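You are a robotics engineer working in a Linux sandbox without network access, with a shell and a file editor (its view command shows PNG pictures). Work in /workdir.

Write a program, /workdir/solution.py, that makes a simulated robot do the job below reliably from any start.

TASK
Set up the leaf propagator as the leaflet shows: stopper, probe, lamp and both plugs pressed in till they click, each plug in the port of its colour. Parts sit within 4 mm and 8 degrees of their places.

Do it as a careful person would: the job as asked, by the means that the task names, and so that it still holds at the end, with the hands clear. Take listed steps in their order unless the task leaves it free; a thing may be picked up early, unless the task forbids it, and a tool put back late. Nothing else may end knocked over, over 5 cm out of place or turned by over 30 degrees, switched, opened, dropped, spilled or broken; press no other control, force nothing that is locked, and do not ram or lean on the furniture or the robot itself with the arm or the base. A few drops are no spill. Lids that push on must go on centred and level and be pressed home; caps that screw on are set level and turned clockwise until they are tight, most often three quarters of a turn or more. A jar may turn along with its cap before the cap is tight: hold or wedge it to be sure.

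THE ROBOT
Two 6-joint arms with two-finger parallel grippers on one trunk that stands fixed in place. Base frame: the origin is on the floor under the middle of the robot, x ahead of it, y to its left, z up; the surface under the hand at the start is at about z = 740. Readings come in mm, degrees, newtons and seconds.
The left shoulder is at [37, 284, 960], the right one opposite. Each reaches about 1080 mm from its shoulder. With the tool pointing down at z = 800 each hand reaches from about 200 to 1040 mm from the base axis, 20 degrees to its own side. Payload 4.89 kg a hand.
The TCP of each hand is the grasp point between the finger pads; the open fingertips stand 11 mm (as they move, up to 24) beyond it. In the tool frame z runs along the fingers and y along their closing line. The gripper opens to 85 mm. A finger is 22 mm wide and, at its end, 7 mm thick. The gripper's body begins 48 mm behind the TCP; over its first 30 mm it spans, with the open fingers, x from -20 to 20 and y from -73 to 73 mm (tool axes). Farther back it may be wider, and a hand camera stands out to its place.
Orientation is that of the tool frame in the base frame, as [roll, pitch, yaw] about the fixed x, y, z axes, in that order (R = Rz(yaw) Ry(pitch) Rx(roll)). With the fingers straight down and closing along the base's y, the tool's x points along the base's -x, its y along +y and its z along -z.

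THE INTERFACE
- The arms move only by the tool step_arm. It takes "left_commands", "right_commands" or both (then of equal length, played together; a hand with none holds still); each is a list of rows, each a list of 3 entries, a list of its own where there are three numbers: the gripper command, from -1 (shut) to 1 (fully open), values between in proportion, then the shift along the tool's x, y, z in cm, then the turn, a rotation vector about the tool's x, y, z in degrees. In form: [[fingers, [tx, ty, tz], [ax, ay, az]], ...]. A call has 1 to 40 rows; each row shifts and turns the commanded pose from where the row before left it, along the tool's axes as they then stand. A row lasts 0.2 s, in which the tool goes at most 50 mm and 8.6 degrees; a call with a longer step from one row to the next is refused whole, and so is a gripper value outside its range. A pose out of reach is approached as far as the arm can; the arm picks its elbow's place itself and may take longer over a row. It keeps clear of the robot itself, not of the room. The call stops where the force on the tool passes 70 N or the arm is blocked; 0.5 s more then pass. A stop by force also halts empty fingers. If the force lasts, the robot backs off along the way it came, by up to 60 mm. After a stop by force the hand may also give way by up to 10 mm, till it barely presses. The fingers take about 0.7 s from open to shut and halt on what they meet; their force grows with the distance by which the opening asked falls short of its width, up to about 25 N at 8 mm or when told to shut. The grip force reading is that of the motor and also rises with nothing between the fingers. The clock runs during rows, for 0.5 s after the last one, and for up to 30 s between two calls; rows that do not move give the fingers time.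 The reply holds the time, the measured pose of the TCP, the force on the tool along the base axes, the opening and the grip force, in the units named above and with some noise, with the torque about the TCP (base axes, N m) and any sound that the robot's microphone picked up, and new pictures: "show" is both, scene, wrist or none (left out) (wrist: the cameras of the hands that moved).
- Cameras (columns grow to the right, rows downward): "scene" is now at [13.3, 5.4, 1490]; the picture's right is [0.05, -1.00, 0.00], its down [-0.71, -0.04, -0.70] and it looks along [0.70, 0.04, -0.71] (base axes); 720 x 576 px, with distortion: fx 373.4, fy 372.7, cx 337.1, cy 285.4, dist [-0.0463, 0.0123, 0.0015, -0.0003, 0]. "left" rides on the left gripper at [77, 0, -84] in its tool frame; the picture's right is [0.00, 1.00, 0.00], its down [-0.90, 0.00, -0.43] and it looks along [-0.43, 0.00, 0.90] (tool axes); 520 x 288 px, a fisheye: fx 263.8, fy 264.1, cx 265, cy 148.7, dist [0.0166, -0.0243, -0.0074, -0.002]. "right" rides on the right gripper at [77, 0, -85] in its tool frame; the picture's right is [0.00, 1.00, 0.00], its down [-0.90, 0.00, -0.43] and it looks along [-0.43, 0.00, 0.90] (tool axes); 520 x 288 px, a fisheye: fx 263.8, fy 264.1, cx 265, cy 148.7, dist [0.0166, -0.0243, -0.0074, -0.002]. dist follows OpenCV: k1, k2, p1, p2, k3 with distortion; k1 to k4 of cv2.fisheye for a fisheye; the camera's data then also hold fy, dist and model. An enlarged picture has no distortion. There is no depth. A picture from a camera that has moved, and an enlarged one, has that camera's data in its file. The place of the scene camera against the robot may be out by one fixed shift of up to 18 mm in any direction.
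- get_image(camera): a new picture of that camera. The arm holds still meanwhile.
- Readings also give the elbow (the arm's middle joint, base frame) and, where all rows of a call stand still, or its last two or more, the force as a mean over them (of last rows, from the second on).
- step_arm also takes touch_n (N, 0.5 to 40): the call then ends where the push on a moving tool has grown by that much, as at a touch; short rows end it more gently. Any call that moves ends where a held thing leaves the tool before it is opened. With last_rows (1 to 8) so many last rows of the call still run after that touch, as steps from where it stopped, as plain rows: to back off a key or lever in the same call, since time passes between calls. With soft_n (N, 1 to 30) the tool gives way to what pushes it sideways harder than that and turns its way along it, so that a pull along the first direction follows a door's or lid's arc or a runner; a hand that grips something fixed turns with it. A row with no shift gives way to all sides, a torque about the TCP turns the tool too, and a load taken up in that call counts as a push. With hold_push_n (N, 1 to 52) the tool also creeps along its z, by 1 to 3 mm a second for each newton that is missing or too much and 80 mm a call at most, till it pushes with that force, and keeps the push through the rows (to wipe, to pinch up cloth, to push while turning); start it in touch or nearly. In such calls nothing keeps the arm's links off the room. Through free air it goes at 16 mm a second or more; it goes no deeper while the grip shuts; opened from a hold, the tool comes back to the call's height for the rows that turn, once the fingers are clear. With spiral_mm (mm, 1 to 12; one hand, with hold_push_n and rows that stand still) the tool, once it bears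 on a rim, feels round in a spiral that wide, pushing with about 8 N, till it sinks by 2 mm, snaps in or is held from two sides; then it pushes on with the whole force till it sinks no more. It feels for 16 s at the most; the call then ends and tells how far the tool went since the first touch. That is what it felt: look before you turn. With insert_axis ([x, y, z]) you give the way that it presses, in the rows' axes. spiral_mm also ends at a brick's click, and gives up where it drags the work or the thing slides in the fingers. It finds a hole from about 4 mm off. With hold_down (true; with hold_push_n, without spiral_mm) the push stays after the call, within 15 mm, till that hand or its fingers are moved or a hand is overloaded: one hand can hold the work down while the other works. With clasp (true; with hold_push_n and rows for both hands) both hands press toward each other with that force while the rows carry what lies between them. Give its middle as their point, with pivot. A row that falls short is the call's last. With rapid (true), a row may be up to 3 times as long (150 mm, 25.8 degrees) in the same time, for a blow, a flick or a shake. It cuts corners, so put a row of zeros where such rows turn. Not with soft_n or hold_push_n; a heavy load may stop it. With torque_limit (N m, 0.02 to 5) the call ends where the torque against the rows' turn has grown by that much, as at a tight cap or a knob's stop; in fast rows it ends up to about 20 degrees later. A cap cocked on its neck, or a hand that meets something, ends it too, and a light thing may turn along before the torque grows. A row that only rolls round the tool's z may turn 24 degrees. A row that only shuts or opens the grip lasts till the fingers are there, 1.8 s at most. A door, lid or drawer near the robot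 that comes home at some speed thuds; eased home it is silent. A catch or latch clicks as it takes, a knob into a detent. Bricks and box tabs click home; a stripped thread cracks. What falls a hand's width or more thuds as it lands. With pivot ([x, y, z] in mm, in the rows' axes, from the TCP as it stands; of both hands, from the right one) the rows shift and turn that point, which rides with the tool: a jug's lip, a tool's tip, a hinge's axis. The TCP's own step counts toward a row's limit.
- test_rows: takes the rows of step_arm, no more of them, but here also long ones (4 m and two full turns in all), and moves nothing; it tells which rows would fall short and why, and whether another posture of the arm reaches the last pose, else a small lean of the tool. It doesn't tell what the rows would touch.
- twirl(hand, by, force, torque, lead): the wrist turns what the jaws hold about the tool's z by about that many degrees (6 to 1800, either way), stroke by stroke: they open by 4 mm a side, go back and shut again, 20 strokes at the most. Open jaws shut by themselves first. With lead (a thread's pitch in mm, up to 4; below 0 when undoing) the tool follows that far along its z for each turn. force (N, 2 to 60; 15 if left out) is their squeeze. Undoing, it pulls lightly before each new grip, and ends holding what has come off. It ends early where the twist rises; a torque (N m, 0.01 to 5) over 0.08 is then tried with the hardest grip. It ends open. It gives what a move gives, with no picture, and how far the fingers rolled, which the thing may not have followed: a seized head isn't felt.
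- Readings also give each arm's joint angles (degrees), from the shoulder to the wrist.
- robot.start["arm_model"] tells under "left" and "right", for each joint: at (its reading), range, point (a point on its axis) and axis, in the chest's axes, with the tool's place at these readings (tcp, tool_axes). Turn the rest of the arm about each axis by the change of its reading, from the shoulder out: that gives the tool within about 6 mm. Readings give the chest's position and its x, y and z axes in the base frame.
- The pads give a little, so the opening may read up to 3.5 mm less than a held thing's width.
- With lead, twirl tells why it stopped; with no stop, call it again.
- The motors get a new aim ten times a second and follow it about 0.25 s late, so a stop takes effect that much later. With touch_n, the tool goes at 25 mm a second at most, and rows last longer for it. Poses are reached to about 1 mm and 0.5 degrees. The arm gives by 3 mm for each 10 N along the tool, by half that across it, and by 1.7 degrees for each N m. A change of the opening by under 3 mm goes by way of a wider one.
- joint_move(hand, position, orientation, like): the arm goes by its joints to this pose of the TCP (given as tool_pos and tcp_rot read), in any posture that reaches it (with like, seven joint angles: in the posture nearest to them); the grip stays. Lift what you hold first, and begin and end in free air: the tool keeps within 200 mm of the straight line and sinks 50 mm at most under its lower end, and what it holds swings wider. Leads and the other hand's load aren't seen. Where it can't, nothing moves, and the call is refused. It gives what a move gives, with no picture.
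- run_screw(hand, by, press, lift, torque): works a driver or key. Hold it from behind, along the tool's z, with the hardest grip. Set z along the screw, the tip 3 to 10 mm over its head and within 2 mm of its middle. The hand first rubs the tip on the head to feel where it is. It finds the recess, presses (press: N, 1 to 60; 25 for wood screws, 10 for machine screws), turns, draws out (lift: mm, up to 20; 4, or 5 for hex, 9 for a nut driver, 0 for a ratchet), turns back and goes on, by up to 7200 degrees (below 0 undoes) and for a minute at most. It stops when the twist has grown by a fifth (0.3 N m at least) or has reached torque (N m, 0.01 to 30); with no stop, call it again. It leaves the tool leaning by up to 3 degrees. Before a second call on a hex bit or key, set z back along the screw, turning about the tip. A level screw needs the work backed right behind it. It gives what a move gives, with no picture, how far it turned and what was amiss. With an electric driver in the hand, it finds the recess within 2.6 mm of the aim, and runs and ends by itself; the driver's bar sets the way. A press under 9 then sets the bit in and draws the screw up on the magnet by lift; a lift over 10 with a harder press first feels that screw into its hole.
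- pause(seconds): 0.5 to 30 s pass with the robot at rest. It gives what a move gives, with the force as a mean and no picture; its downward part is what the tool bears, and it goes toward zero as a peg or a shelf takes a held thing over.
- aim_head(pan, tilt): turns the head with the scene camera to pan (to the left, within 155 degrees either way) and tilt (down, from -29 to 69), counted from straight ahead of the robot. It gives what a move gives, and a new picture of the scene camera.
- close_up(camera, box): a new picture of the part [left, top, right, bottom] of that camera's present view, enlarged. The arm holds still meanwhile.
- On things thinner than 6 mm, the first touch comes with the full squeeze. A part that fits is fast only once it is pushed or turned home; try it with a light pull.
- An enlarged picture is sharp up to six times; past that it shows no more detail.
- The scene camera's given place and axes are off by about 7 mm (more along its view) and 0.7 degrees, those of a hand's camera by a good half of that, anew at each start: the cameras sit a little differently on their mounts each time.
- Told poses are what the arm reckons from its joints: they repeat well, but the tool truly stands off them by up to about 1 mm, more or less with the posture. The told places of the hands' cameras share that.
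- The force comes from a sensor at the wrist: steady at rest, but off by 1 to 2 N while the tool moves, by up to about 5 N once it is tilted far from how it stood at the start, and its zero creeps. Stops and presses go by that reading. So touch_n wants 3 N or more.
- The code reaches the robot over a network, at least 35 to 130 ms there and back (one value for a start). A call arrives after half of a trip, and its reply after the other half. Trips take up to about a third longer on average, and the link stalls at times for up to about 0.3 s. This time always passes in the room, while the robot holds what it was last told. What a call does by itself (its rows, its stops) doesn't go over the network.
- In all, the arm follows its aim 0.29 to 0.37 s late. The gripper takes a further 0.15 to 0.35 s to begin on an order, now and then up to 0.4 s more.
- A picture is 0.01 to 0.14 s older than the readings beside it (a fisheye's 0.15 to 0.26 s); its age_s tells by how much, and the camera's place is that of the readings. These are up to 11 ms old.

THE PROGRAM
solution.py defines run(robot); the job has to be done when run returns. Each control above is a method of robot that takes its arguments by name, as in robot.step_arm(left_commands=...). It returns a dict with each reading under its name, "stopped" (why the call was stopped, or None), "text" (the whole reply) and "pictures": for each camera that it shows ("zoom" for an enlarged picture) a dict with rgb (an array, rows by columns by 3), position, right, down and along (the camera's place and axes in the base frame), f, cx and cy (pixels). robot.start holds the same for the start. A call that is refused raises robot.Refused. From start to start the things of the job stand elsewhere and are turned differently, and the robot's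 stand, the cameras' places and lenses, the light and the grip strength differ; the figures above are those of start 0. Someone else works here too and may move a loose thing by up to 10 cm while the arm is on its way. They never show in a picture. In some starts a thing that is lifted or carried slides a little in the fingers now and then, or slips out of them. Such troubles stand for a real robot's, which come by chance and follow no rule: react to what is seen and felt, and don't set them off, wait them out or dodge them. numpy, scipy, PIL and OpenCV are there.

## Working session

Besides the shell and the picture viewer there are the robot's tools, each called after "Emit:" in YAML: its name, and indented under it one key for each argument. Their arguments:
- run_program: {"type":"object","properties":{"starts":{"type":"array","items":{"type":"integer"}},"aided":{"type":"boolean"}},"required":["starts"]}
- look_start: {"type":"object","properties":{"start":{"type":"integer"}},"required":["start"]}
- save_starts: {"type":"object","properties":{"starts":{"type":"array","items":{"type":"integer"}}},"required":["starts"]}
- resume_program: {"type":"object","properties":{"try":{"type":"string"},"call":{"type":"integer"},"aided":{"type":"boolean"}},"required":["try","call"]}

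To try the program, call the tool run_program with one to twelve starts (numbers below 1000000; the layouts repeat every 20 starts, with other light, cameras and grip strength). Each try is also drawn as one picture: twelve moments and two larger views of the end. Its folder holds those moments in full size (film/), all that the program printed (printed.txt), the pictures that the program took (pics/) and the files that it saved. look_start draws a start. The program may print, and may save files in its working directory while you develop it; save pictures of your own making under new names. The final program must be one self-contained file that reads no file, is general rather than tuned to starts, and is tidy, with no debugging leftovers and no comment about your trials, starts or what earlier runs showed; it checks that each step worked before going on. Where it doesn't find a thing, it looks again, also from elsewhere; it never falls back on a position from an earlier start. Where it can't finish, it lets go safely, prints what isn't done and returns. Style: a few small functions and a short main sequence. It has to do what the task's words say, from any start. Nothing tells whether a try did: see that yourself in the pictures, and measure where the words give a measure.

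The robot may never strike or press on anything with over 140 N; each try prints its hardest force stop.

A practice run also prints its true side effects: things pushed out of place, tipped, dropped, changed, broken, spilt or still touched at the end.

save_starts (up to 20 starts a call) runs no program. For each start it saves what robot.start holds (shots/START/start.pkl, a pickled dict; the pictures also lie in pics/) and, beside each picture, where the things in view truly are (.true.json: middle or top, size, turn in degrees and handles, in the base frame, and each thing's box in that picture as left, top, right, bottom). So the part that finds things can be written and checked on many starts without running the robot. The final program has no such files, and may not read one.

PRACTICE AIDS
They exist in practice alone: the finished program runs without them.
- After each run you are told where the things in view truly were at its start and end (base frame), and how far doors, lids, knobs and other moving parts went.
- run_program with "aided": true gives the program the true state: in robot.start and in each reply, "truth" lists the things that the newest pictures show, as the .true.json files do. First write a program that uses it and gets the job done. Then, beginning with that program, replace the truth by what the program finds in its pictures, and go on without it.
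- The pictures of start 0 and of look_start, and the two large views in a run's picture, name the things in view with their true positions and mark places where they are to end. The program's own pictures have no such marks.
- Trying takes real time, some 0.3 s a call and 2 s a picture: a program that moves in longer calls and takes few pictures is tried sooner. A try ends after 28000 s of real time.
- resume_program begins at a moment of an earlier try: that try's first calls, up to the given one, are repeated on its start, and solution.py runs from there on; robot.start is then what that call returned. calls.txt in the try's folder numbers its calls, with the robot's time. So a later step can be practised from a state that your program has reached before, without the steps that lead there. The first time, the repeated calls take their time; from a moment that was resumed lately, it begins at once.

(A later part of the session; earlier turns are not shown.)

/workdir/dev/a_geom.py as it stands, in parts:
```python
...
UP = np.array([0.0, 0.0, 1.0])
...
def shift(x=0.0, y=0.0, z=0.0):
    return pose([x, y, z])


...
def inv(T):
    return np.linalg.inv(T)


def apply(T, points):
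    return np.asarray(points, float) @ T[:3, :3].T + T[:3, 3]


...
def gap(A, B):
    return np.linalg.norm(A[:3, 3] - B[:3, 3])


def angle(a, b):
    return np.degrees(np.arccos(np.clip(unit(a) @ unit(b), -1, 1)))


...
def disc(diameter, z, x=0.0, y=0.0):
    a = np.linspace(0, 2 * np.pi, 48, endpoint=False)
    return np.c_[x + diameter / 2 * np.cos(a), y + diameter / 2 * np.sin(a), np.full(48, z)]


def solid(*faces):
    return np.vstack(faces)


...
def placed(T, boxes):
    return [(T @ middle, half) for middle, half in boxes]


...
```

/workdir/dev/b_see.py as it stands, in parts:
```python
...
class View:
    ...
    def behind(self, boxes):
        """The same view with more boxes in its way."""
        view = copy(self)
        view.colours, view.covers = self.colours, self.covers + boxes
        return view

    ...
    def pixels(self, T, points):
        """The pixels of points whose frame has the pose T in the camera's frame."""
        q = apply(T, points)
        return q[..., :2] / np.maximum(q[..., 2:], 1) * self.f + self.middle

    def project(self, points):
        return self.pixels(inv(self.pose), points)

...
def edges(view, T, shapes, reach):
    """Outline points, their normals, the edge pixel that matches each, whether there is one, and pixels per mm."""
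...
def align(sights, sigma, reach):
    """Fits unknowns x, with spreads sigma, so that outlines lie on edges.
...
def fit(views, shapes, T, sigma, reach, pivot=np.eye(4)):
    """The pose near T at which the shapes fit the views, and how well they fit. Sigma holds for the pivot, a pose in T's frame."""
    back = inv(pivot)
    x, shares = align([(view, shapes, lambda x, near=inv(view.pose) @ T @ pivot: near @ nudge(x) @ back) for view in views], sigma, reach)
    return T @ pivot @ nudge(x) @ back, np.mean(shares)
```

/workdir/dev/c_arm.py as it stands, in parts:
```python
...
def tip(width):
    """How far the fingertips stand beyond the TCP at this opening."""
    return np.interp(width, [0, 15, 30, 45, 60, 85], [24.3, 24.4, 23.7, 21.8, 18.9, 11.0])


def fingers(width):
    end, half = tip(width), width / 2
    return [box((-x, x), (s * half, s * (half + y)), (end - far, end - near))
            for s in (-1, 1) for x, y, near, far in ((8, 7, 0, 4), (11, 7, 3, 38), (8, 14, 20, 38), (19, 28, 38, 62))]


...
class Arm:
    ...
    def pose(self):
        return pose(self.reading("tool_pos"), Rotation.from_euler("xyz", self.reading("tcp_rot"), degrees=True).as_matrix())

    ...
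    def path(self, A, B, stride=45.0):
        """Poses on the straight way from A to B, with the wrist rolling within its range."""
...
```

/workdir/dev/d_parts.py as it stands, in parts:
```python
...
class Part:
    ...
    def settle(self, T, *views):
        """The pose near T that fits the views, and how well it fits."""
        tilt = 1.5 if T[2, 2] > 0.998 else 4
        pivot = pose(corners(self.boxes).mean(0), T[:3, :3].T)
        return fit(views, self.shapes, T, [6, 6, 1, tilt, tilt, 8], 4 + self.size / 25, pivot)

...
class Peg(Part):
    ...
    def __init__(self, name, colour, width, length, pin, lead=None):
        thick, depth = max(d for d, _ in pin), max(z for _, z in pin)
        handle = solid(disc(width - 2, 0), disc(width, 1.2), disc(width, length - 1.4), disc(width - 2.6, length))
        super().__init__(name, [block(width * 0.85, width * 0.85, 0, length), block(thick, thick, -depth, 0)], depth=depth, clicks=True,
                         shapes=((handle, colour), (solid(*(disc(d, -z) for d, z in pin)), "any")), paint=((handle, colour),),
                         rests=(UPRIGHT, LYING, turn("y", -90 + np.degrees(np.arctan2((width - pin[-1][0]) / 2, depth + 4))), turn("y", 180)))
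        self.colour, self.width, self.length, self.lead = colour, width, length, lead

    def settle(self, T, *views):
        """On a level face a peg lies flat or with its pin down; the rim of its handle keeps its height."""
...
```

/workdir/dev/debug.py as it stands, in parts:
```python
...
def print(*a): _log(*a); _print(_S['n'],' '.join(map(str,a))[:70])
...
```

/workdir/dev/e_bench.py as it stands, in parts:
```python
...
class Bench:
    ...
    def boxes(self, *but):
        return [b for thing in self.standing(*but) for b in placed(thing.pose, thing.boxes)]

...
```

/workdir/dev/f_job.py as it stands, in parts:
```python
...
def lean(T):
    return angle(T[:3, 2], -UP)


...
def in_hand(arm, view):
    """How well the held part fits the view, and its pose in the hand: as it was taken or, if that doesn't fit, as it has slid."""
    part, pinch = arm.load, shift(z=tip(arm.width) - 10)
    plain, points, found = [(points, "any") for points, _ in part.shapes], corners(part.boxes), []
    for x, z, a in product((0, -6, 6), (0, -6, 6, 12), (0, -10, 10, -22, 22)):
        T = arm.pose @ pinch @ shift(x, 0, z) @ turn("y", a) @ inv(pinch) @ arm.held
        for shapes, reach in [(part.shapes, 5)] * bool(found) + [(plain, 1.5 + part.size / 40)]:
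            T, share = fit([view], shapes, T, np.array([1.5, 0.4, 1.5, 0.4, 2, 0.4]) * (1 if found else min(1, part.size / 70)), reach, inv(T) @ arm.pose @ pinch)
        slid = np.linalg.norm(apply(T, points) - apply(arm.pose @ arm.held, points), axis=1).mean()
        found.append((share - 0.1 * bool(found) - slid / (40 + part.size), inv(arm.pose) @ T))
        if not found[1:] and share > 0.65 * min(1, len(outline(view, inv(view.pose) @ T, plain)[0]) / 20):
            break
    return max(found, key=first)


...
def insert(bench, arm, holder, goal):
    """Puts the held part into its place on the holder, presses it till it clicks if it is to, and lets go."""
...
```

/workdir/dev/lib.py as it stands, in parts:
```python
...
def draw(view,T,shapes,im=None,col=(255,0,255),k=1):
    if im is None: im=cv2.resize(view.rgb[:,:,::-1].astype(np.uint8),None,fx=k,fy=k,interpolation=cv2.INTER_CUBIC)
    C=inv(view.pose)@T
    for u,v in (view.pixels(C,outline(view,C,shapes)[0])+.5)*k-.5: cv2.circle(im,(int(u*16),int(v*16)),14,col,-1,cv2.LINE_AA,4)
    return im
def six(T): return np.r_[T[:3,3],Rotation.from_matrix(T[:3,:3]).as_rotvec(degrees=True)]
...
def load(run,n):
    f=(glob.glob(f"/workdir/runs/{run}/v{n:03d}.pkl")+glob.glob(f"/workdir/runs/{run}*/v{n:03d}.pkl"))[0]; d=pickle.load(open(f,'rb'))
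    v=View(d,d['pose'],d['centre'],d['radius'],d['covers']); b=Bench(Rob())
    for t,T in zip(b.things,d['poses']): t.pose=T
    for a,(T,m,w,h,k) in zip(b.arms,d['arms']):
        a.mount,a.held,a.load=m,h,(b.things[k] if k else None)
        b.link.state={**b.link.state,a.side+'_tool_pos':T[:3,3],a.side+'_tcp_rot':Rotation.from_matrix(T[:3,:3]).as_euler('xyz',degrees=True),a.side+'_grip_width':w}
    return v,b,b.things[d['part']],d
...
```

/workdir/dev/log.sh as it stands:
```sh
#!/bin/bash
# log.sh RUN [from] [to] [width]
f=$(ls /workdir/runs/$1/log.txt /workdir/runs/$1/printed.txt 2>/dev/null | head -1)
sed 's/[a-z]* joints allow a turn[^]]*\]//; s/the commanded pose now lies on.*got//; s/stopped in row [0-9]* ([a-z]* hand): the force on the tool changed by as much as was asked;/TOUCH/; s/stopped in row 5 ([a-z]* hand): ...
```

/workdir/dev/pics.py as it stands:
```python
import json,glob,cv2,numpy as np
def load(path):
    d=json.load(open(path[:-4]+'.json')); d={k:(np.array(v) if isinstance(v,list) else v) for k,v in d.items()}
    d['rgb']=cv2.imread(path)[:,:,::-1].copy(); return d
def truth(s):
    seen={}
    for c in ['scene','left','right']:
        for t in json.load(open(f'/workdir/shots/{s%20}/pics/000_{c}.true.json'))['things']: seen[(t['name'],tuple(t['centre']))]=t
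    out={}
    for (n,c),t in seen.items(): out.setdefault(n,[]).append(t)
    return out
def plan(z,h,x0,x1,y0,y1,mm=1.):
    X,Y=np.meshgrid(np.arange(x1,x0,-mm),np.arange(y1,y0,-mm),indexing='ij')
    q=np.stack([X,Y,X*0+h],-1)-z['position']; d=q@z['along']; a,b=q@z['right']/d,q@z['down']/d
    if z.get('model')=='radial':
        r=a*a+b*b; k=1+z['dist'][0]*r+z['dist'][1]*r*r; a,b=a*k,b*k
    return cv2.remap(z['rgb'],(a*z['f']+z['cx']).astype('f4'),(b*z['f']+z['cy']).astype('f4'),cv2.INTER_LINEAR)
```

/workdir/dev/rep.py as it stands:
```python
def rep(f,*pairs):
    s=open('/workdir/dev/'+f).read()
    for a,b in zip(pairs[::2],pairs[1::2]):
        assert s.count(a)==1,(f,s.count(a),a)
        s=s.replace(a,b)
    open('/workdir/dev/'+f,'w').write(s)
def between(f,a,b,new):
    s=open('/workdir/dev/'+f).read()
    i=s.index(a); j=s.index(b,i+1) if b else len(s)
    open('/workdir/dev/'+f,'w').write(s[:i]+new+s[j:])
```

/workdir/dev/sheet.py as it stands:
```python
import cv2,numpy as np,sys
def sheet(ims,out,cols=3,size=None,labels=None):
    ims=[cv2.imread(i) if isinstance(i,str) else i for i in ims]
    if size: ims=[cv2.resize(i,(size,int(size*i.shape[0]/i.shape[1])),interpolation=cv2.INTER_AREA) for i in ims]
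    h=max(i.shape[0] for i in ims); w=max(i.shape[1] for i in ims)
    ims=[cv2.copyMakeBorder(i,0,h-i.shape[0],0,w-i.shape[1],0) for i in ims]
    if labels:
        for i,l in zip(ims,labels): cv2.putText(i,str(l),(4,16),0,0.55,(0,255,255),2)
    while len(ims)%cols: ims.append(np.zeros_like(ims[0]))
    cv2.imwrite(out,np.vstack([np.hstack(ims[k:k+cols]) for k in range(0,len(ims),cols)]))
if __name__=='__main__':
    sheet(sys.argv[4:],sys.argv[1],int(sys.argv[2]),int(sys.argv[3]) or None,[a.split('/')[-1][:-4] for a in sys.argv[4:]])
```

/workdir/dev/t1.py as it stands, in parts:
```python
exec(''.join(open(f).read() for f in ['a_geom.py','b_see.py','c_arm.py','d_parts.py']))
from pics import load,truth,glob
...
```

```bash
cd /workdir/dev; export OMP_NUM_THREADS=1; cat > /tmp/q.py <<'E'
import sys; sys.path.insert(0,'/workdir/dev')
from lib import *
ims=[]
for run,n in (('025_start121',294),('025_start123',284),('025_start126',324),('025_start126',330),('023_start107',316),('025_start120',468)):
    v,b,p,d=load(run,n); arm=next(a for a in b.arms if a.load)
    im=draw(v,arm.pose@d['held0'],p.shapes,col=(0,255,0),k=1); draw(v,arm.pose@arm.held,p.shapes,im); ims.append(im)
    print(run,n,im.shape,arm.width,six(d['held0']),six(arm.held), (inv(v.pose)@arm.pose@arm.held)[:3,3])
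sheet(ims,'/tmp/a.png',3)
E
python /tmp/q.py; ./log.sh 025_start126 322 372 260; grep -E '^\[(289|29[0-9]) ' /workdir/runs/025_start121/log.txt | cut -c1-200
```

```text
025_start121 294 (520, 520, 3) 14.0 [  10.07   -0.     40.66 -171.67    0.     54.13] [ 14.88   0.96  35.23 171.52   0.23 -53.12] [  1.41   6.53 135.34]
025_start123 284 (520, 520, 3) 14.1 [  14.62   -0.     36.24 -163.14    0.     76.07] [  17.39   -1.21   34.55 -162.59    0.34   75.86] [ -6.75   3.14 127.08]
025_start126 324 (520, 520, 3) 13.5 [ 13.15   0.    33.06 159.66   0.   -83.11] [  13.21   -0.05   33.07 -159.62    0.     83.16] [  6.51   7.83 134.11]
025_start126 330 (520, 520, 3) 14.0 [  13.21   -0.05   33.07 -159.62    0.     83.16] [   9.14   -0.11   30.5  -151.91    0.03   96.45] [  6.45  12.61 133.55]
023_start107 316 (520, 520, 3) 13.6 [  15.07   -0.     36.68 -163.14    0.     76.07] [  15.66   -0.01   36.96 -162.99    0.     76.37] [  0.59   2.15 129.65]
025_start120 468 (520, 520, 3) 13.7 [-19.25   0.    28.71   0.   110.     0.  ] [-19.05   0.06  28.75  -0.   109.96  -0.01] [  3.68  35.93 143.66]
[324 1707s] aim blue plug 0.72 held moved [ 0.1 -0. 0. ] [ 0. 0. -0.] holder 0.93 moved [0.5 0.2 0. ] 
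[326 1726s] right 12 {'touch_n': 4} [ 588.3 -151.9 807.8] F [-3.4 1.3 -3.2] w 13.5 | TOUCH 
[327 1815s] right 5 {'hold_push_n': 20, , 'spiral_mm': 4} [ 590.6 -150.6 797. ] F [-13.8 2.7 6.2] w 14.0 | went: [1.9, 1.3, -8.5]
[330 1839s] aim blue plug 0.69 held moved [-4.1 -0.1 -2.6] [ 0. 9.8 -0. ] holder 0.94 moved [ 2.4 -1.7 0. ] 
[333 1899s] right 30 {'touch_n': 4} [ 742.5 -296.4 801.5] F [ 1. 0.9 -0.8] w 14.0 | TOUCH 
[335 1915s] Trying again: the blue plug has turned too far in the fingers
[338 1925s] see blue plug False 0.00 [ 722.3 -301. 777.4] yaw 178.4 tilt 88.8 
[340 1930s] see blue plug True 0.71 [ 681.1 -209.6 747. ] yaw -125.3 tilt 90.0 
[342 1935s] see blue plug True 0.85 [ 681.3 -209.5 747. ] yaw -122.5 tilt 91.1 
[342 1935s] plan blue plug right roll 119>-17 lean 41>50 open 22 [ 609.6 -145.2 770.1] yaw -148.8 tilt 0.0
[346 1946s] confirm blue plug 0.81 moved [ 0. -0. -0.] tilt 91 
[348 1952s] right 6 {'touch_n': 6} [ 661.8 -239.7 766. ] F [-2.8 2.2 -2.3] w 22.9 | TOUCH 
[350 1958s] Trying again: the right hand fell short: TOUCH 
[353 1969s] see blue plug True 0.75 [ 681.9 -209.4 747. ] yaw 57.1 tilt 89.6 
[353 1970s] plan blue plug right roll 120>-17 lean 40>50 open 22 [ 609.6 -145.2 770.1] yaw -148.8 tilt 0.0
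[357 1982s] confirm blue plug 0.76 moved [-0.1 0. 0.1] tilt 90 
[361 1990s] confirm blue plug 0.73 moved [-0.1 -0. 0.1] tilt 90 
[366 2039s] aim blue plug 0.76 held moved [ 0.1 0. -0.1] [-0. 0. 0.] holder 0.94 moved [ 0.3 -0. -0.2] 
[368 2088s] right 30 {'touch_n': 4} [ 595.1 -155.4 822.2] F [-3.6 1.1 -0.4] w 13.5 | 
[370 2105s] right 12 {'touch_n': 4} [ 594.3 -154.8 811.8] F [-3.8 1.4 -3.2] w 13.5 | TOUCH 
[371 2189s] right 5 {'hold_push_n': 20, , 'spiral_mm': 4} [ 594. -152. 801.] F [-1.3 -2.1 8.3] w 14.0 | went: [0.2, 2.8, -8.4]
[289 1222s] right 1  [ 637.  -352.4  795.3] F [-2.2 -1.   0.2] w 14.0 | 
[290 1229s] right 7  [ 636.9 -352.   838.5] F [-1.8 -0.9 -0.3] w 14.0 | 
[291 1270s] right 40  [ 594.  -105.   867.9] F [-0.9 -0.4  0. ] w 14.0 | 
[292 1276s] right 2  [ 594.1 -105.1  853.4] F [-1.  -0.7 -0.1] w 14.0 | 
[294 1283s] aim blue plug 0.56 held moved [ 4.8  1.  -5.4] [-0.4 -0.6  0.3] holder 0.81 moved [0.7 0.5 0.1] 
[295 1295s] right 6  [601.2 -98.3 825. ] F [-1.1 -0.8  0.4] w 14.0 | 
[296 1300s] right 12 {'touch_n': 4} [601.4 -98.4 823.6] F [-0.7  0.1  1.1] w 14.0 | stopped in row 4 (right hand): the force on the tool changed by as much as was asked; the commanded pose now lies on
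[297 1333s] right 5 {'hold_push_n': 20, 'insert_axis': array([0.6, 0. , 0.8]), 'spiral_mm': 4} [597.4 -94.5 821. ] F [-0.6  0.1  0.4] w 0.0 | the right tool went since the first touch: [-4.1, 3.8, -2.
[298 1337s] right 1  [597.5 -94.5 821. ] F [-0.8 -0.2  0.2] w 10.1 | 
[299 1339s] right 7  [ 575.2 -120.3  870.5] F [-1.  -0.1 -0.4] w 10.1 | 
[299 1339s] Trying again: the blue plug did not go in
```

View /tmp/a.png

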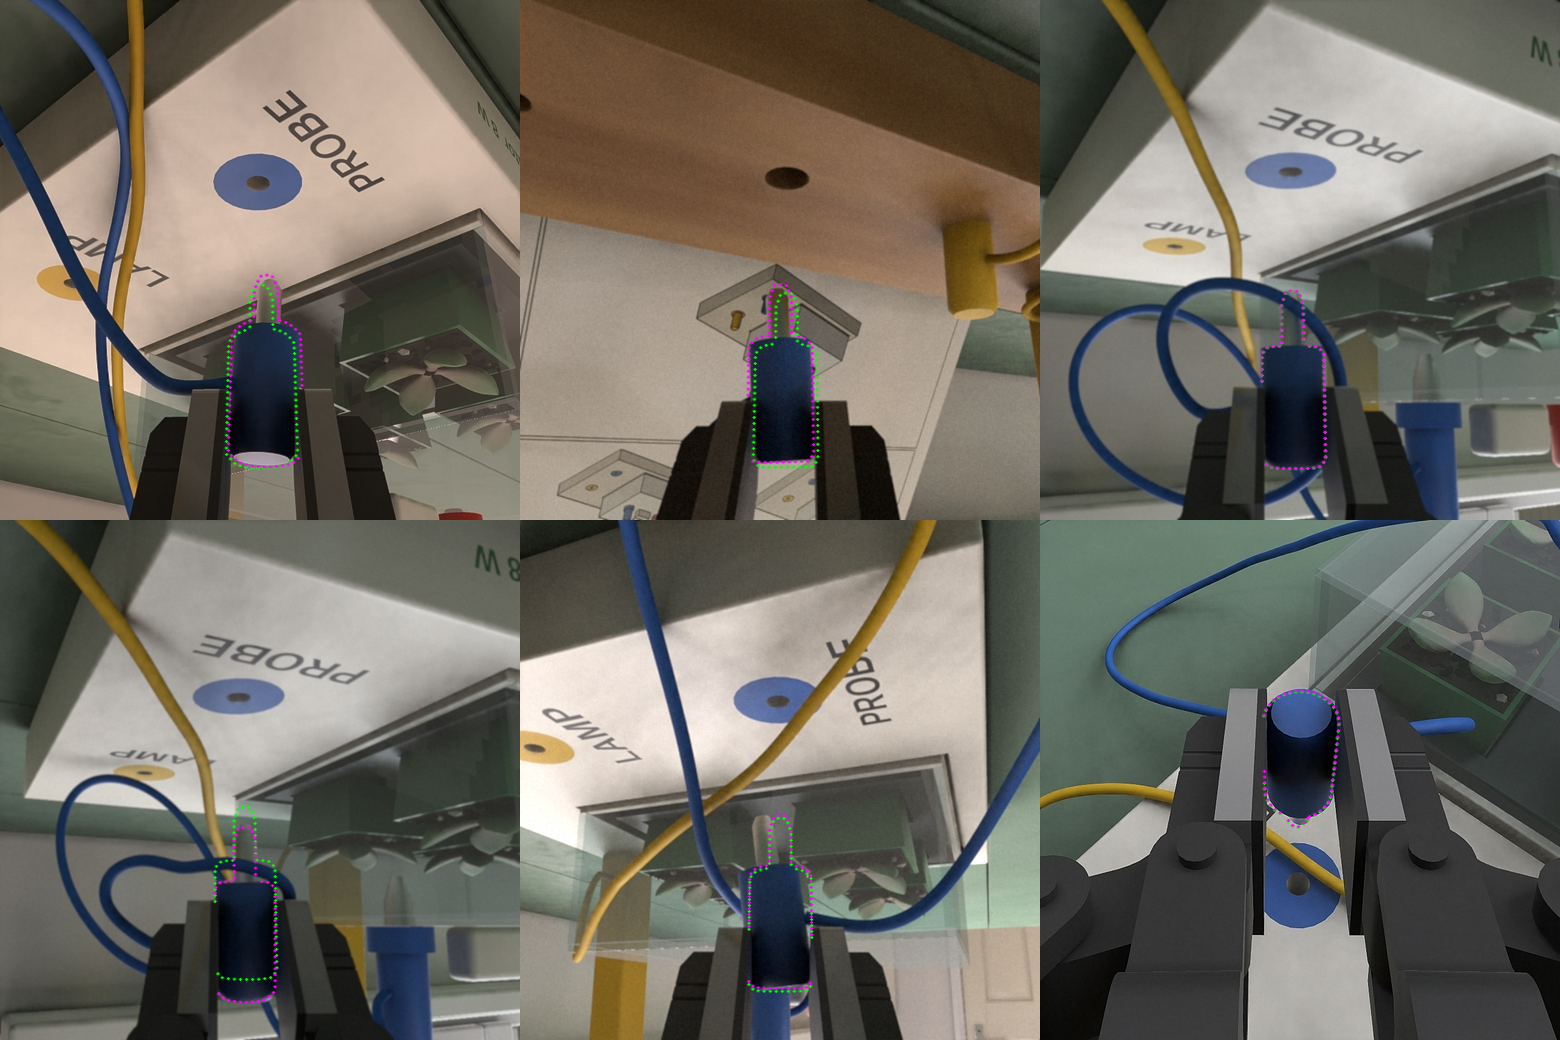

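```bash
cd /workdir/dev; export OMP_NUM_THREADS=1; cat > t11.py <<'E'
from lib import *
import re
def cases(pat):
    for f in sorted(glob.glob(f'/workdir/runs/{pat}/log.txt')):
        for l in open(f):
            m=re.match(r'\[(\d+) \d+s\] aim (probe|blue plug|yellow plug|stopper)',l)
            if m and os.path.exists(os.path.dirname(f)+f'/v{int(m[1]):03d}.pkl'): yield f.split('/')[-2],int(m[1])
if __name__=='__main__':
  ims=[]
  for run,n in [c for pat in sys.argv[1:] for c in cases(pat)]:
    v,b,p,d=load(run,n); arm=next(a for a in b.arms if a.load)
    if not p.lying: continue
    old=arm.held; arm.held=d['held0']
    sh,h=in_hand(arm,v.behind(placed(arm.pose,fingers(arm.width-3))))
    tipp=lambda H:apply(arm.pose@H,[0,0,-p.depth])-apply(arm.pose@d['held0'],[0,0,-p.depth])
    print(run,n,p.name,f'lean {lean(arm.pose):.0f} share {sh:.2f} tip old',tipp(old).round(1),'new',tipp(h).round(1),Rotation.from_matrix((h@inv(d['held0']))[:3,:3]).as_rotvec(degrees=True).round(1),flush=True)
    im=draw(v,arm.pose@h,p.shapes); c=v.project(apply(arm.pose@h,[0,0,5])).astype(int); c=np.clip(c,130,np.array(im.shape[1::-1])-130)
    im=im[c[1]-130:c[1]+130,c[0]-130:c[0]+130].copy(); cv2.putText(im,f'{run[-3:]} {n} {sh:.2f}',(4,16),0,.5,(0,255,255),2); ims.append(im)
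  sheet(ims,'/tmp/a.png',6,260)
E
cat sheet.py; python - <<'E'
from rep import *
rep('f_job.py','''    part, pinch = arm.load, shift(z=tip(arm.width) - 10)
''','''    part, pinch = arm.load, shift(z=tip(arm.width) - 10)
    wobble = part.lying * np.array([0, 0.3, 0, 60, 0, 60]) / [1, 1, 1, part.size, 1, part.size]
''','''            T, share = fit([view], shapes, T, np.array([1.5, 0.4, 1.5, 0.4, 2, 0.4]) * (1 if found else min(1, part.size / 70)), reach, inv(T) @ arm.pose @ pinch)
''','''            sigma = np.array([1.5, 0.4, 1.5, 0.4, 2, 0.4]) * (1 if found else min(1, part.size / 70)) + wobble
            T, share = fit([view], shapes, T, sigma, reach, inv(T) @ arm.pose @ pinch)
''')
E
python t11.py '023*' '025*'
```

```text
import cv2,numpy as np,sys
def sheet(ims,out,cols=3,size=None,labels=None):
    ims=[cv2.imread(i) if isinstance(i,str) else i for i in ims]
    if size: ims=[cv2.resize(i,(size,int(size*i.shape[0]/i.shape[1])),interpolation=cv2.INTER_AREA) for i in ims]
    h=max(i.shape[0] for i in ims); w=max(i.shape[1] for i in ims)
    ims=[cv2.copyMakeBorder(i,0,h-i.shape[0],0,w-i.shape[1],0) for i in ims]
    if labels:
        for i,l in zip(ims,labels): cv2.putText(i,str(l),(4,16),0,0.55,(0,255,255),2)
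    while len(ims)%cols: ims.append(np.zeros_like(ims[0]))
    cv2.imwrite(out,np.vstack([np.hstack(ims[k:k+cols]) for k in range(0,len(ims),cols)]))
if __name__=='__main__':
    sheet(sys.argv[4:],sys.argv[1],int(sys.argv[2]),int(sys.argv[3]) or None,[a.split('/')[-1][:-4] for a in sys.argv[4:]])
023_start102 261 probe lean 76 share 0.86 tip old [-0.2  0.3 -0.3] new [-0.6  0.7 -0.6] [-0.4  0.2  0.8]
023_start105 238 probe lean 50 share 0.96 tip old [-0.3  0.1 -0.1] new [-0.5  0.4 -0.1] [-0.3 -0.1  0.6]
023_start107 257 probe lean 75 share 0.82 tip old [ 0.3 -0.1  0.1] new [ 0.8 -0.7 -0.1] [ 0.3  0.  -1. ]
023_start107 316 blue plug lean 50 share 0.65 tip old [-0.1 -0.2 -0.6] new [ 0.4 -0.4 -0.7] [ 0.8  0.2 -0.1]
023_start107 420 blue plug lean 50 share 0.84 tip old [-0.8 -6.   0.8] new [-1.   0.1  0.6] [-1.  -0.2  1.2]
023_start107 428 blue plug lean 64 share 0.81 tip old [ 0.6 -5.7  0.8] new [ 0.4 -0.   0.3] [ 1.3 -0.   0.6]
023_start107 468 blue plug lean 50 share 0.93 tip old [-0.1 -0.1 -0. ] new [-0.4 -0.3 -0. ] [-0.4  0.1  0.8]
023_start107 476 blue plug lean 55 share 0.84 tip old [-0.3 -3.3  0.7] new [-2.1 -0.5  0.6] [-2.  -0.2  2.5]
023_start107 484 blue plug lean 55 share 0.77 tip old [-0.1  0.   0.3] new [-1.3 -0.3  0.3] [-0.8 -0.1  2.8]
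023_start107 511 blue plug lean 55 share 0.96 tip old [ 1.1 -0.6 -0.7] new [ 1.   0.3 -0.7] [ 1.   0.2 -1.2]
023_start107 533 blue plug lean 70 share 0.81 tip old [ 0.2  0.6 -0. ] new [ 2.8 -0.8 -0. ] [-1.3  2.2 -3.2]
023_start107 541 blue plug lean 70 share 0.86 tip old [-0.2  0.2  0.2] new [ 0.7 -3.6 -0.5] [ 0.3 -7.3  0.3]
023_start107 549 blue plug lean 68 share 0.85 tip old [ 1.5 -4.4  1.3] new [ 1.6 -4.3  1.2] [  0.2 -10.1  -0.7]
023_start107 570 blue plug lean 70 share 0.85 tip old [ 0.2 -0.5 -0.3] new [ 1.4 -0.4 -0.3] [-0.9 -0.4 -1.5]
023_start107 578 blue plug lean 70 share 0.82 tip old [ 1.3 -3.   1.2] new [ 0.7 -2.2  4.4] [-0.2 -1.6  0.8]
023_start107 599 blue plug lean 50 share 0.95 tip old [0.1 0.1 0. ] new [ 0.2 -0.1 -0. ] [-0.5 -0.1  0.6]
023_start107 607 blue plug lean 50 share 0.80 tip old [-0.5  0.5  0.2] new [-1.7  4.5  1.8] [-1.7  6.8 -2.1]
023_start107 615 blue plug lean 50 share 0.82 tip old [-0.1  0.1  0.1] new [-4.4  6.   0.2] [-0.4 11.8 -1.1]
023_start109 269 probe lean 50 share 0.95 tip old [-0.2 -0.6  0.9] new [-0.2 -0.5  0.9] [-0.  -0.4 -0.2]
023_start110 333 probe lean 50 share 1.00 tip old [ 0.2  0.  -0.1] new [ 0.2 -0.1 -0.1] [ 0.1  0.  -0.3]
023_start110 374 blue plug lean 70 share 0.93 tip old [ 1.1 -1.  -0.7] new [ 1.3 -0.9 -0.7] [-0.9 -0.7 -0. ]
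023_start114 250 probe lean 50 share 0.94 tip old [-0.2 -0.6 -0.5] new [ 0.4 -0.9 -0.5] [ 0.7  0.2 -0.7]
023_start114 291 blue plug lean 55 share 0.93 tip old [-0.2 -0.  -0.2] new [-0.3  0.2 -0.2] [0.  0.1 1.1]
025_start120 266 probe lean 50 share 0.98 tip old [-0.1 -0.1 -0.2] new [-0.2  0.2 -0.2] [ 0.1  0.  -0.3]
025_start120 468 blue plug lean 70 share 0.94 tip old [-0.   0.1  0.2] new [0.3 0.7 0.3] [-1.3  0.1 -0.1]
025_start121 248 probe lean 70 share 0.86 tip old [-0.1  0.1  0.1] new [-0.2  0.2  0.1] [ 0.  -0.   0.4]
025_start121 294 blue plug lean 35 share 0.74 tip old [-5.3 -4.6  1.7] new [-1.8  0.9 -0.6] [-2.2  0.3  1.7]
025_start123 256 probe lean 70 share 0.82 tip old [ 0.2 -0.2 -0.8] new [ 0.2 -0.5 -0.7] [ 0.4  0.1 -0.4]
025_start123 284 blue plug lean 50 share 0.83 tip old [-2.  -2.7 -1. ] new [ 0.7 -2.2 -1.1] [ 2.3  0.4 -2.3]
025_start124 272 probe lean 70 share 0.86 tip old [-0.2  0.1  0.1] new [-0.3  0.2  0.1] [-0.1  0.   0.5]
025_start126 251 probe lean 74 share 0.87 tip old [-4.6 -3.8  0.6] new [-1.1  1.2 -0.4] [ 0.3 -0.   2.1]
025_start126 272 probe lean 69 share 0.81 tip old [ 0.2  0.  -0.4] new [ 0.2 -0.  -0.2] [0.4 0.  0.2]
025_start126 324 blue plug lean 55 share 0.86 tip old [-0.  -0.1 -0.1] new [-0.1 -0.2 -0.1] [0.6 0.1 0.8]
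025_start126 330 blue plug lean 55 share 0.62 tip old [-1.7 -0.9  5. ] new [-1.5 -0.8  5. ] [0.2 9.3 0. ]
025_start126 366 blue plug lean 50 share 0.87 tip old [-0.1 -0.   0. ] new [-0.1  0.  -0. ] [-0.2  0.1 -0.1]
025_start126 374 blue plug lean 50 share 0.61 tip old [-2.5 -2.2  4.9] new [-1.3 -1.5  5.1] [1.1 1.9 0.2]
025_start127 252 probe lean 50 share 0.97 tip old [-0.4  0.3  0.3] new [-1.   0.1  0.1] [-0.8  0.   0.7]
```

View /tmp/a.png

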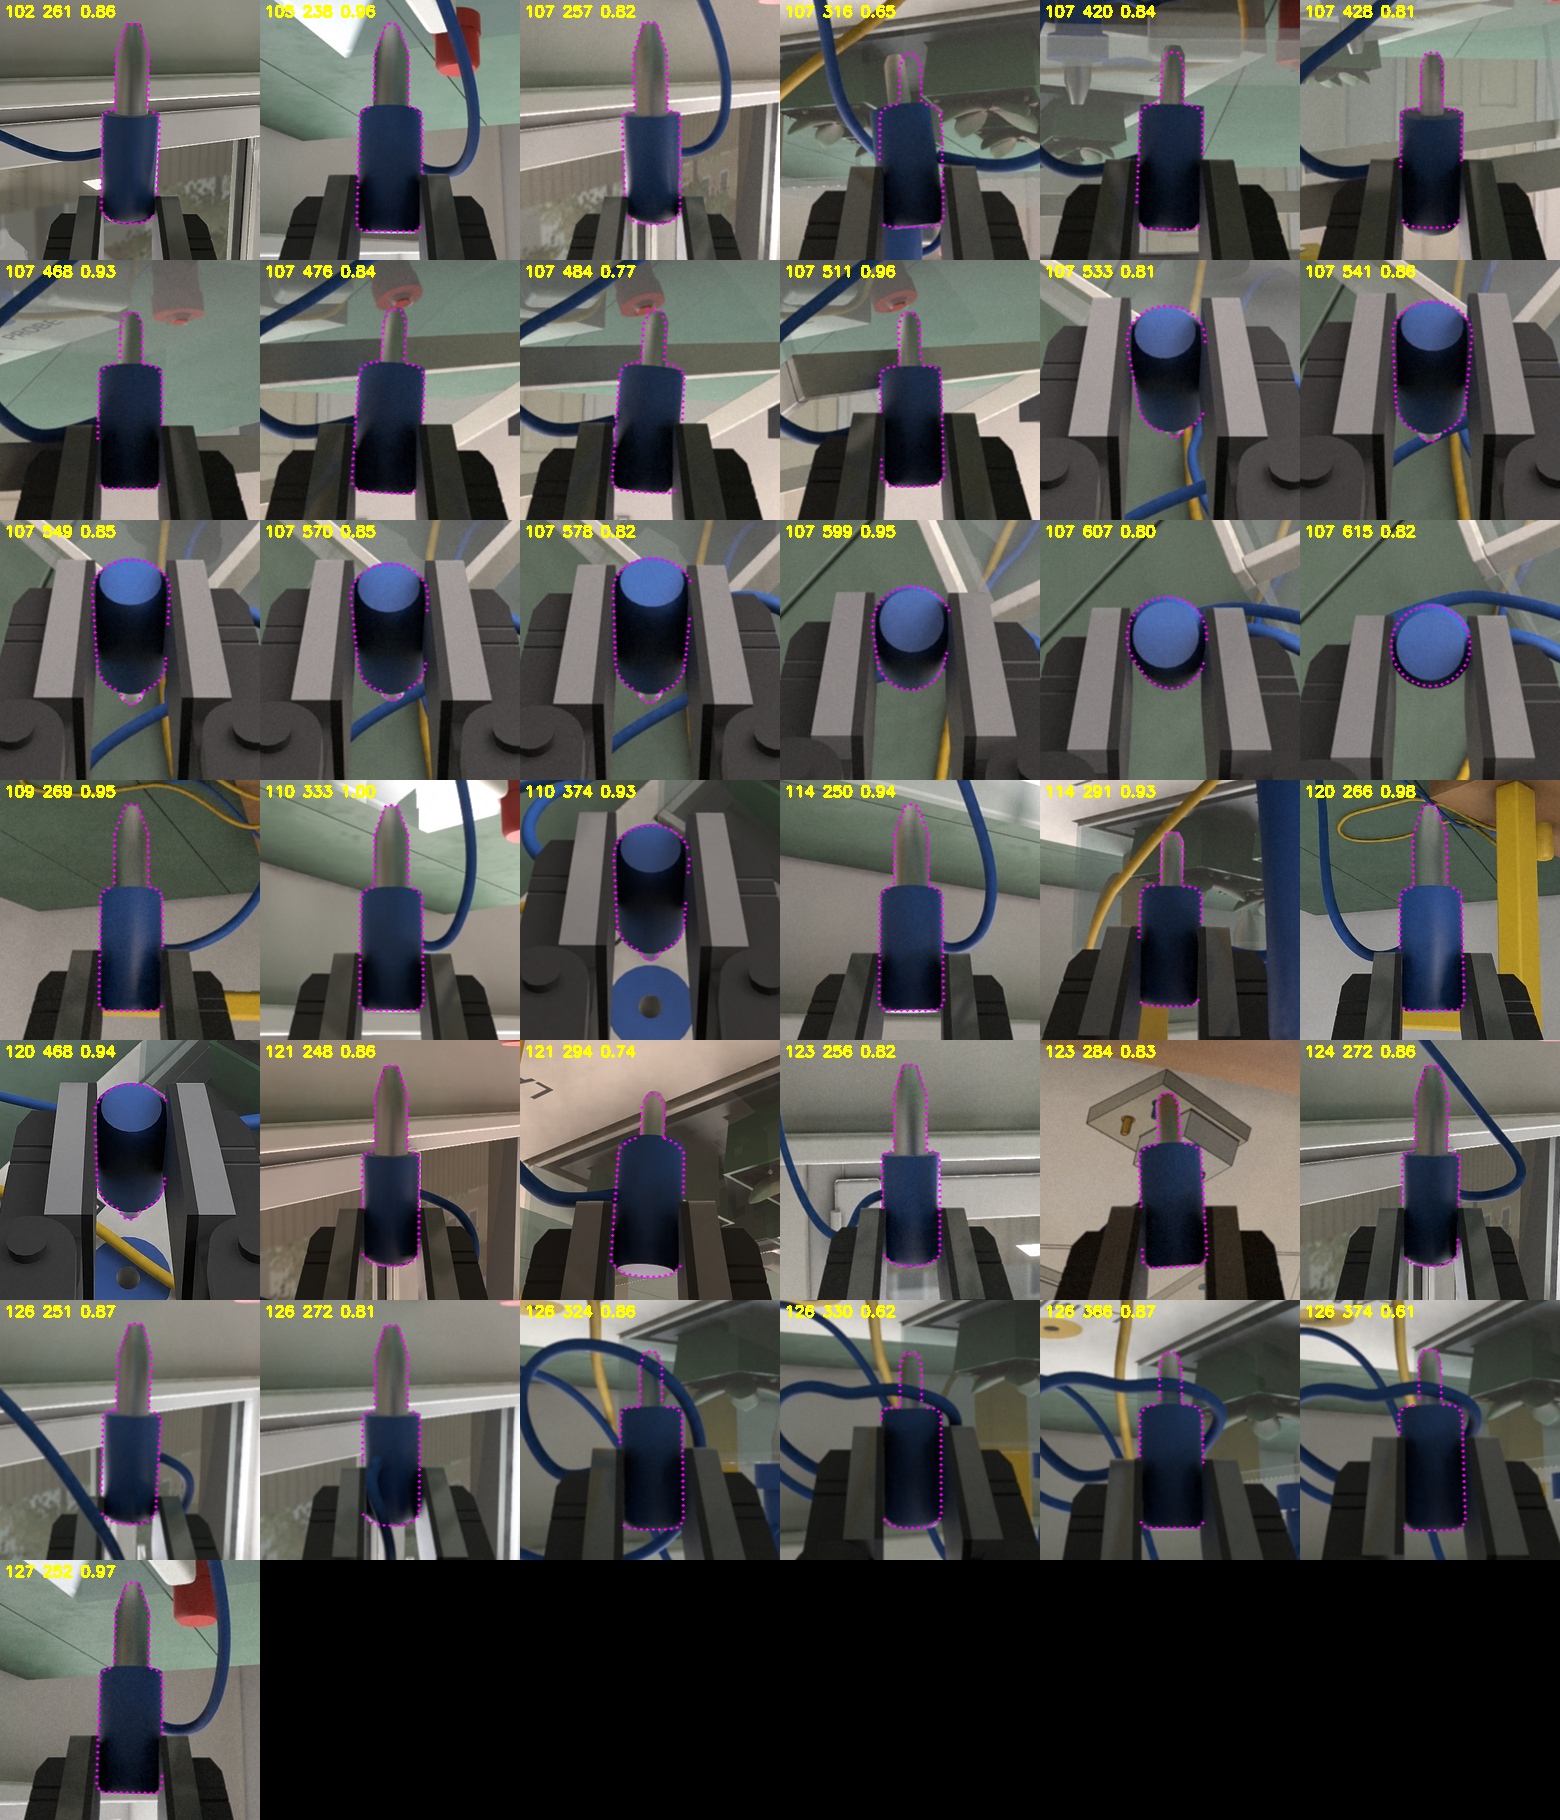

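```bash
cd /workdir/dev; export OMP_NUM_THREADS=1; ./log.sh 025_start126 372 392 200; cat > /tmp/q.py <<'E'
import sys; sys.path.insert(0,'/workdir/dev')
from lib import *
# radius of the bright end face
for run,n in (('023_start107',615),('023_start107',599),('025_start120',468),('023_start110',374),('025_start121',208),('025_start127',219),('025_start127',280),('025_start120',476),('025_start120',192),('025_start120',196)):
    try: v,b,p,d=load(run,n)
    except Exception as e: print(run,n,'none'); continue
    arm=next((a for a in b.arms if a.load),None); T=arm.pose@arm.held if arm else p.settle(p.pose,v)[0]
    out=[]
    for dd in np.arange(p.width-3.6,p.width-.9,.4):
        x,sh=align([(v,[(disc(dd,p.length),'any')],lambda x:inv(v.pose)@T@shift(*x))],[1,1],1.2)
        pts,nn,uv,ok,sc=edges(v,inv(v.pose)@T@shift(*x),[(disc(dd,p.length),'any')],.8)
        out.append((round(p.width-dd,1),round(sh[0],2),round(float(np.median(((uv-v.pixels(inv(v.pose)@T@shift(*x),pts))*nn).sum(1)[ok])/sc),2)))
    print(run,n,p.name,[tuple(map(float,o)) for o in out])
E
python /tmp/q.py
```

```text
[374 2203s] aim blue plug 0.52 held moved [-1.7 -0.8 -5.7] [ 0.2 -0.2 -0.1] holder 0.96 moved [-0.3 0.4 -0.1] 
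[376 2254s] right 30 {'touch_n': 4} [ 596.5 -151.7 817.4] F [-3.2 1. -0.9] w 14.0 | 
[378 2264s] right 12 {'touch_n': 4} [ 595.8 -151.4 812.3] F [-3.1 1.2 0.6] w 14.0 | TOUCH 
[379 2302s] right 5 {'hold_push_n': 20, , 'spiral_mm': 6} [ 593.7 -152.3 797.5] F [-3. 1.3 1. ] w 14.0 | went: [-1.8, -0.6, -14.5] heard: snap it sank and bears again, or is held from two sides
[381 2316s] === install yellow plug
[384 2324s] see yellow plug True 0.92 [ 725.7 -329. 772.6] yaw 140.8 tilt 0.4 
[384 2332s] plan yellow plug right roll -123>-117 lean 20>20 open 34 [ 684.6 -143.4 769.8] yaw 151.0 tilt 0.1
[388 2352s] confirm yellow plug 0.80 moved [ 0.7 0. -1.1] tilt 0 
[392 2359s] confirm yellow plug 0.68 moved [-0.1 -0. 0.3] tilt 0 
023_start107 615 blue plug [(3.6, 0.67, -0.11), (3.2, 0.71, 0.24), (2.8, 0.97, 0.43), (2.4, 0.97, 0.24), (2.0, 0.97, 0.04), (1.6, 0.69, 0.15), (1.2, 0.62, 0.28)]
023_start107 599 blue plug [(3.6, 0.93, 0.35), (3.2, 0.94, 0.15), (2.8, 0.94, -0.04), (2.4, 0.85, -0.23), (2.0, 0.71, -0.4), (1.6, 0.83, -0.22), (1.2, 0.76, -0.37)]
025_start120 468 blue plug [(3.6, 1.0, 0.33), (3.2, 1.0, 0.15), (2.8, 0.93, -0.02), (2.4, 0.9, -0.19), (2.0, 0.77, -0.35), (1.6, 0.81, -0.51), (1.2, 0.82, -0.05)]
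023_start110 374 blue plug [(3.6, 1.0, 0.28), (3.2, 1.0, 0.09), (2.8, 0.97, -0.07), (2.4, 0.93, -0.23), (2.0, 0.9, -0.37), (1.6, 0.53, 0.02), (1.2, 0.61, 0.0)]
025_start121 208 blue plug [(3.6, 0.81, 0.33), (3.2, 0.86, 0.14), (2.8, 0.86, -0.04), (2.4, 0.9, -0.21), (2.0, 0.81, -0.37), (1.6, 0.66, -0.51), (1.2, 0.42, 0.18)]
025_start127 219 blue plug [(3.6, 0.86, 0.32), (3.2, 0.86, 0.17), (2.8, 0.87, -0.01), (2.4, 0.77, 0.01), (2.0, 0.84, -0.02), (1.6, 0.67, 0.22), (1.2, 0.79, 0.05)]
025_start127 280 blue plug [(3.6, 0.76, 0.39), (3.2, 0.8, 0.26), (2.8, 0.86, 0.15), (2.4, 0.84, -0.01), (2.0, 0.9, -0.17), (1.6, 0.88, -0.3), (1.2, 0.71, -0.48)]
025_start120 476 yellow plug [(3.6, 0.82, 0.32), (3.2, 0.83, 0.14), (2.8, 0.95, 0.1), (2.4, 0.87, -0.03), (2.0, 0.85, -0.21), (1.6, 0.83, -0.36), (1.2, 0.71, -0.45)]
025_start120 192 stopper [(3.6, 0.84, 0.23), (3.2, 0.86, 0.04), (2.8, 0.86, -0.14), (2.4, 0.83, -0.32), (2.0, 0.73, -0.44), (1.6, 0.65, -0.05), (1.2, 0.62, -0.0)]
025_start120 196 stopper [(3.6, 0.96, 0.28), (3.2, 0.98, 0.11), (2.8, 0.98, -0.07), (2.4, 0.95, -0.24), (2.0, 0.86, -0.4), (1.6, 0.59, -0.12), (1.2, 0.58, -0.11)]
```

```bash
cd /workdir/dev; export OMP_NUM_THREADS=1; python - <<'E'
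from rep import *
rep('f_job.py','''    wobble = part.lying * np.array([0, 0.3, 0, 60, 0, 60]) / [1, 1, 1, part.size, 1, part.size]
''','''    wobble = part.lying * np.array([0, 0.3, 0, 60 / part.size, 0, 60 / part.size])  # a part taken by its end may sit askew
''','''[(plain, 1.5 + part.size / 40)]''','''[(plain, 1.5 + part.size / 40 + 2 * part.lying)]''')
rep('d_parts.py','''                         shapes=((handle, colour), (solid(*(disc(d, -z) for d, z in pin)), "any")), paint=((handle, colour),),
''','''                         shapes=((handle, colour), (solid(*(disc(d, -z) for d, z in pin)), "any"), (disc(width - 2.9, length), "any")),
                         paint=((handle, colour),),
''')
E
python t11.py '023*' '025*' | cut -c1-150; cat > t12.py <<'E'
from lib import *
import re
rows=[]
for f in sorted(glob.glob('/workdir/runs/02[35]*/log.txt')):
    for l in open(f):
        m=re.match(r'\[(\d+) \d+s\] (see|confirm) (probe|blue plug|yellow plug|stopper) (True )?0',l)
        if not m or f.count('107'): continue
        v,b,p,d=load(f.split('/')[-2],int(m[1])); v=v.behind(b.boxes(p))
        if p.pose is None: continue
        sh=p.shapes; p.shapes=sh[:2]; A,a=p.settle(p.pose,v)
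        if a<.5: continue
        p.shapes=sh; B,c=p.settle(p.pose,v)
        rows.append((m[2]=='see',p.lying,a,c,gap(A,B),angle(A[:3,2],B[:3,2]),angle(A[:3,2],UP),angle(B[:3,2],UP)))
r=np.array(rows)
for see,ly in product((1,0),(0,1)):
    q=r[(r[:,0]==see)&(r[:,1]==ly)]; print('see' if see else 'confirm','lying' if ly else 'up',len(q),'share',q[:,2].mean().round(2),q[:,3].mean().round(2),'min diff',(q[:,3]-q[:,2]).min().round(2),'gap max',q[:,4].max().round(1),'ang max',q[:,5].max().round(1),'tilt',np.median(q[:,6:],0))
E
python t12.py
```

```text
023_start102 261 probe lean 76 share 0.86 tip old [-0.2  0.3 -0.3] new [-0.6  0.7 -0.6] [-0.4  0.2  0.8]
023_start105 238 probe lean 50 share 0.99 tip old [-0.3  0.1 -0.1] new [-0.6  0.1 -0. ] [-0.4  0.2  0.5]
023_start107 257 probe lean 75 share 0.82 tip old [ 0.3 -0.1  0.1] new [ 0.8 -0.7 -0.1] [ 0.3  0.  -1. ]
023_start107 316 blue plug lean 50 share 0.65 tip old [-0.1 -0.2 -0.6] new [ 2.3 -6.5 -0.5] [ 4.2  0.7 -4.7]
023_start107 420 blue plug lean 50 share 0.75 tip old [-0.8 -6.   0.8] new [-1.   0.2  0.7] [-1.  -0.2  1.1]
023_start107 428 blue plug lean 64 share 0.81 tip old [ 0.6 -5.7  0.8] new [ 0.4 -0.   0.3] [ 1.3 -0.   0.6]
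023_start107 468 blue plug lean 50 share 0.93 tip old [-0.1 -0.1 -0. ] new [-0.4 -0.4  0.1] [-0.4  0.2  0.7]
023_start107 476 blue plug lean 55 share 0.86 tip old [-0.3 -3.3  0.7] new [-2.  -0.7  0.7] [-1.9 -0.1  2.7]
023_start107 484 blue plug lean 55 share 0.79 tip old [-0.1  0.   0.3] new [-1.1 -0.4  0.4] [-0.7  0.   2.5]
023_start107 511 blue plug lean 55 share 0.96 tip old [ 1.1 -0.6 -0.7] new [ 1.   0.3 -0.7] [ 1.   0.2 -1.2]
023_start107 533 blue plug lean 70 share 0.72 tip old [ 0.2  0.6 -0. ] new [ 3.1 -2.   1.7] [-1.4  1.6 -3.2]
023_start107 541 blue plug lean 70 share 0.77 tip old [-0.2  0.2  0.2] new [ 1.1 -4.4 -0.2] [ 0.5 -9.5  0.1]
023_start107 549 blue plug lean 68 share 0.81 tip old [ 1.5 -4.4  1.3] new [ 1.6 -4.5  0. ] [  0.5 -12.7  -0.9]
023_start107 570 blue plug lean 70 share 0.78 tip old [ 0.2 -0.5 -0.3] new [ 1.   0.1 -0. ] [-0.7 -0.3 -1.3]
023_start107 578 blue plug lean 70 share 0.68 tip old [ 1.3 -3.   1.2] new [0.6 2.  1.1] [-1.4  0.2 -1.2]
023_start107 599 blue plug lean 50 share 0.91 tip old [0.1 0.1 0. ] new [-0.4 -0.5  0. ] [ 0.5 -0.3  0.9]
023_start107 607 blue plug lean 50 share 0.75 tip old [-0.5  0.5  0.2] new [0.1 0.7 0.2] [-0.   0.1 -1.4]
023_start107 615 blue plug lean 50 share 0.78 tip old [-0.1  0.1  0.1] new [-4.3  5.3  2.9] [-0.3 12.1 -0.3]
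023_start109 269 probe lean 50 share 0.97 tip old [-0.2 -0.6  0.9] new [-0.1 -0.2  1. ] [ 0.1 -0.1  0. ]
023_start110 333 probe lean 50 share 0.98 tip old [ 0.2  0.  -0.1] new [-0.1 -0.5  0.1] [-0.   0.4 -0.4]
023_start110 374 blue plug lean 70 share 0.72 tip old [ 1.1 -1.  -0.7] new [ 0.1 -1.  -0.4] [ 0.3 -0.4  0.8]
023_start114 250 probe lean 50 share 0.94 tip old [-0.2 -0.6 -0.5] new [ 0.  -1.1 -0.4] [ 0.7  0.5 -0.8]
023_start114 291 blue plug lean 55 share 0.93 tip old [-0.2 -0.  -0.2] new [-0.3  0.2 -0.2] [0.  0.1 1.1]
025_start120 266 probe lean 50 share 0.97 tip old [-0.1 -0.1 -0.2] new [-0.1  0.7 -0. ] [ 0.2  0.5 -0.3]
025_start120 468 blue plug lean 70 share 0.82 tip old [-0.   0.1  0.2] new [0.3 0.8 0.5] [-0.8 -0.4 -0.8]
025_start121 248 probe lean 70 share 0.84 tip old [-0.1  0.1  0.1] new [-0.2  0.2  0.1] [-0.   0.   0.4]
025_start121 294 blue plug lean 35 share 0.75 tip old [-5.3 -4.6  1.7] new [-2.   1.  -0.3] [-2.6  0.4  1.8]
025_start123 256 probe lean 70 share 0.83 tip old [ 0.2 -0.2 -0.8] new [ 0.2 -0.5 -0.8] [ 0.4  0.1 -0.4]
025_start123 284 blue plug lean 50 share 0.86 tip old [-2.  -2.7 -1. ] new [ 0.7 -2.2 -1.1] [ 2.3  0.5 -2.3]
025_start124 272 probe lean 70 share 0.86 tip old [-0.2  0.1  0.1] new [-0.3  0.2  0.1] [-0.1  0.   0.5]
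025_start126 251 probe lean 74 share 0.87 tip old [-4.6 -3.8  0.6] new [-1.1  1.2 -0.4] [0.3 0.  2.1]
025_start126 272 probe lean 69 share 0.81 tip old [ 0.2  0.  -0.4] new [ 0.2 -0.  -0.2] [0.3 0.  0.1]
025_start126 324 blue plug lean 55 share 0.86 tip old [-0.  -0.1 -0.1] new [-0.1 -0.2 -0.1] [0.6 0.1 0.8]
025_start126 330 blue plug lean 55 share 0.58 tip old [-1.7 -0.9  5. ] new [-5.4 -2.5  4.6] [-0.  10.4  0.9]
025_start126 366 blue plug lean 50 share 0.89 tip old [-0.1 -0.   0. ] new [-0.2 -0.   0.1] [-0.   0.1  0.3]
025_start126 374 blue plug lean 50 share 0.63 tip old [-2.5 -2.2  4.9] new [-1.3 -1.5  5.1] [1.1 1.9 0.2]
025_start127 252 probe lean 50 share 0.97 tip old [-0.4  0.3  0.3] new [-1.2 -0.3  0.1] [-0.8  0.5  0.7]
see up 48 share 0.91 0.8 min diff -0.92 gap max 10.6 ang max 2.7 tilt [0.62 1.17]
see lying 65 share 0.81 0.8 min diff -0.38 gap max 4.6 ang max 13.2 tilt [89.54 89.6 ]
confirm up 67 share 0.87 0.87 min diff -0.26 gap max 2.1 ang max 9.4 tilt [0.97 1.05]
confirm lying 46 share 0.82 0.84 min diff -0.05 gap max 0.9 ang max 10.7 tilt [89.44 90.08]
```

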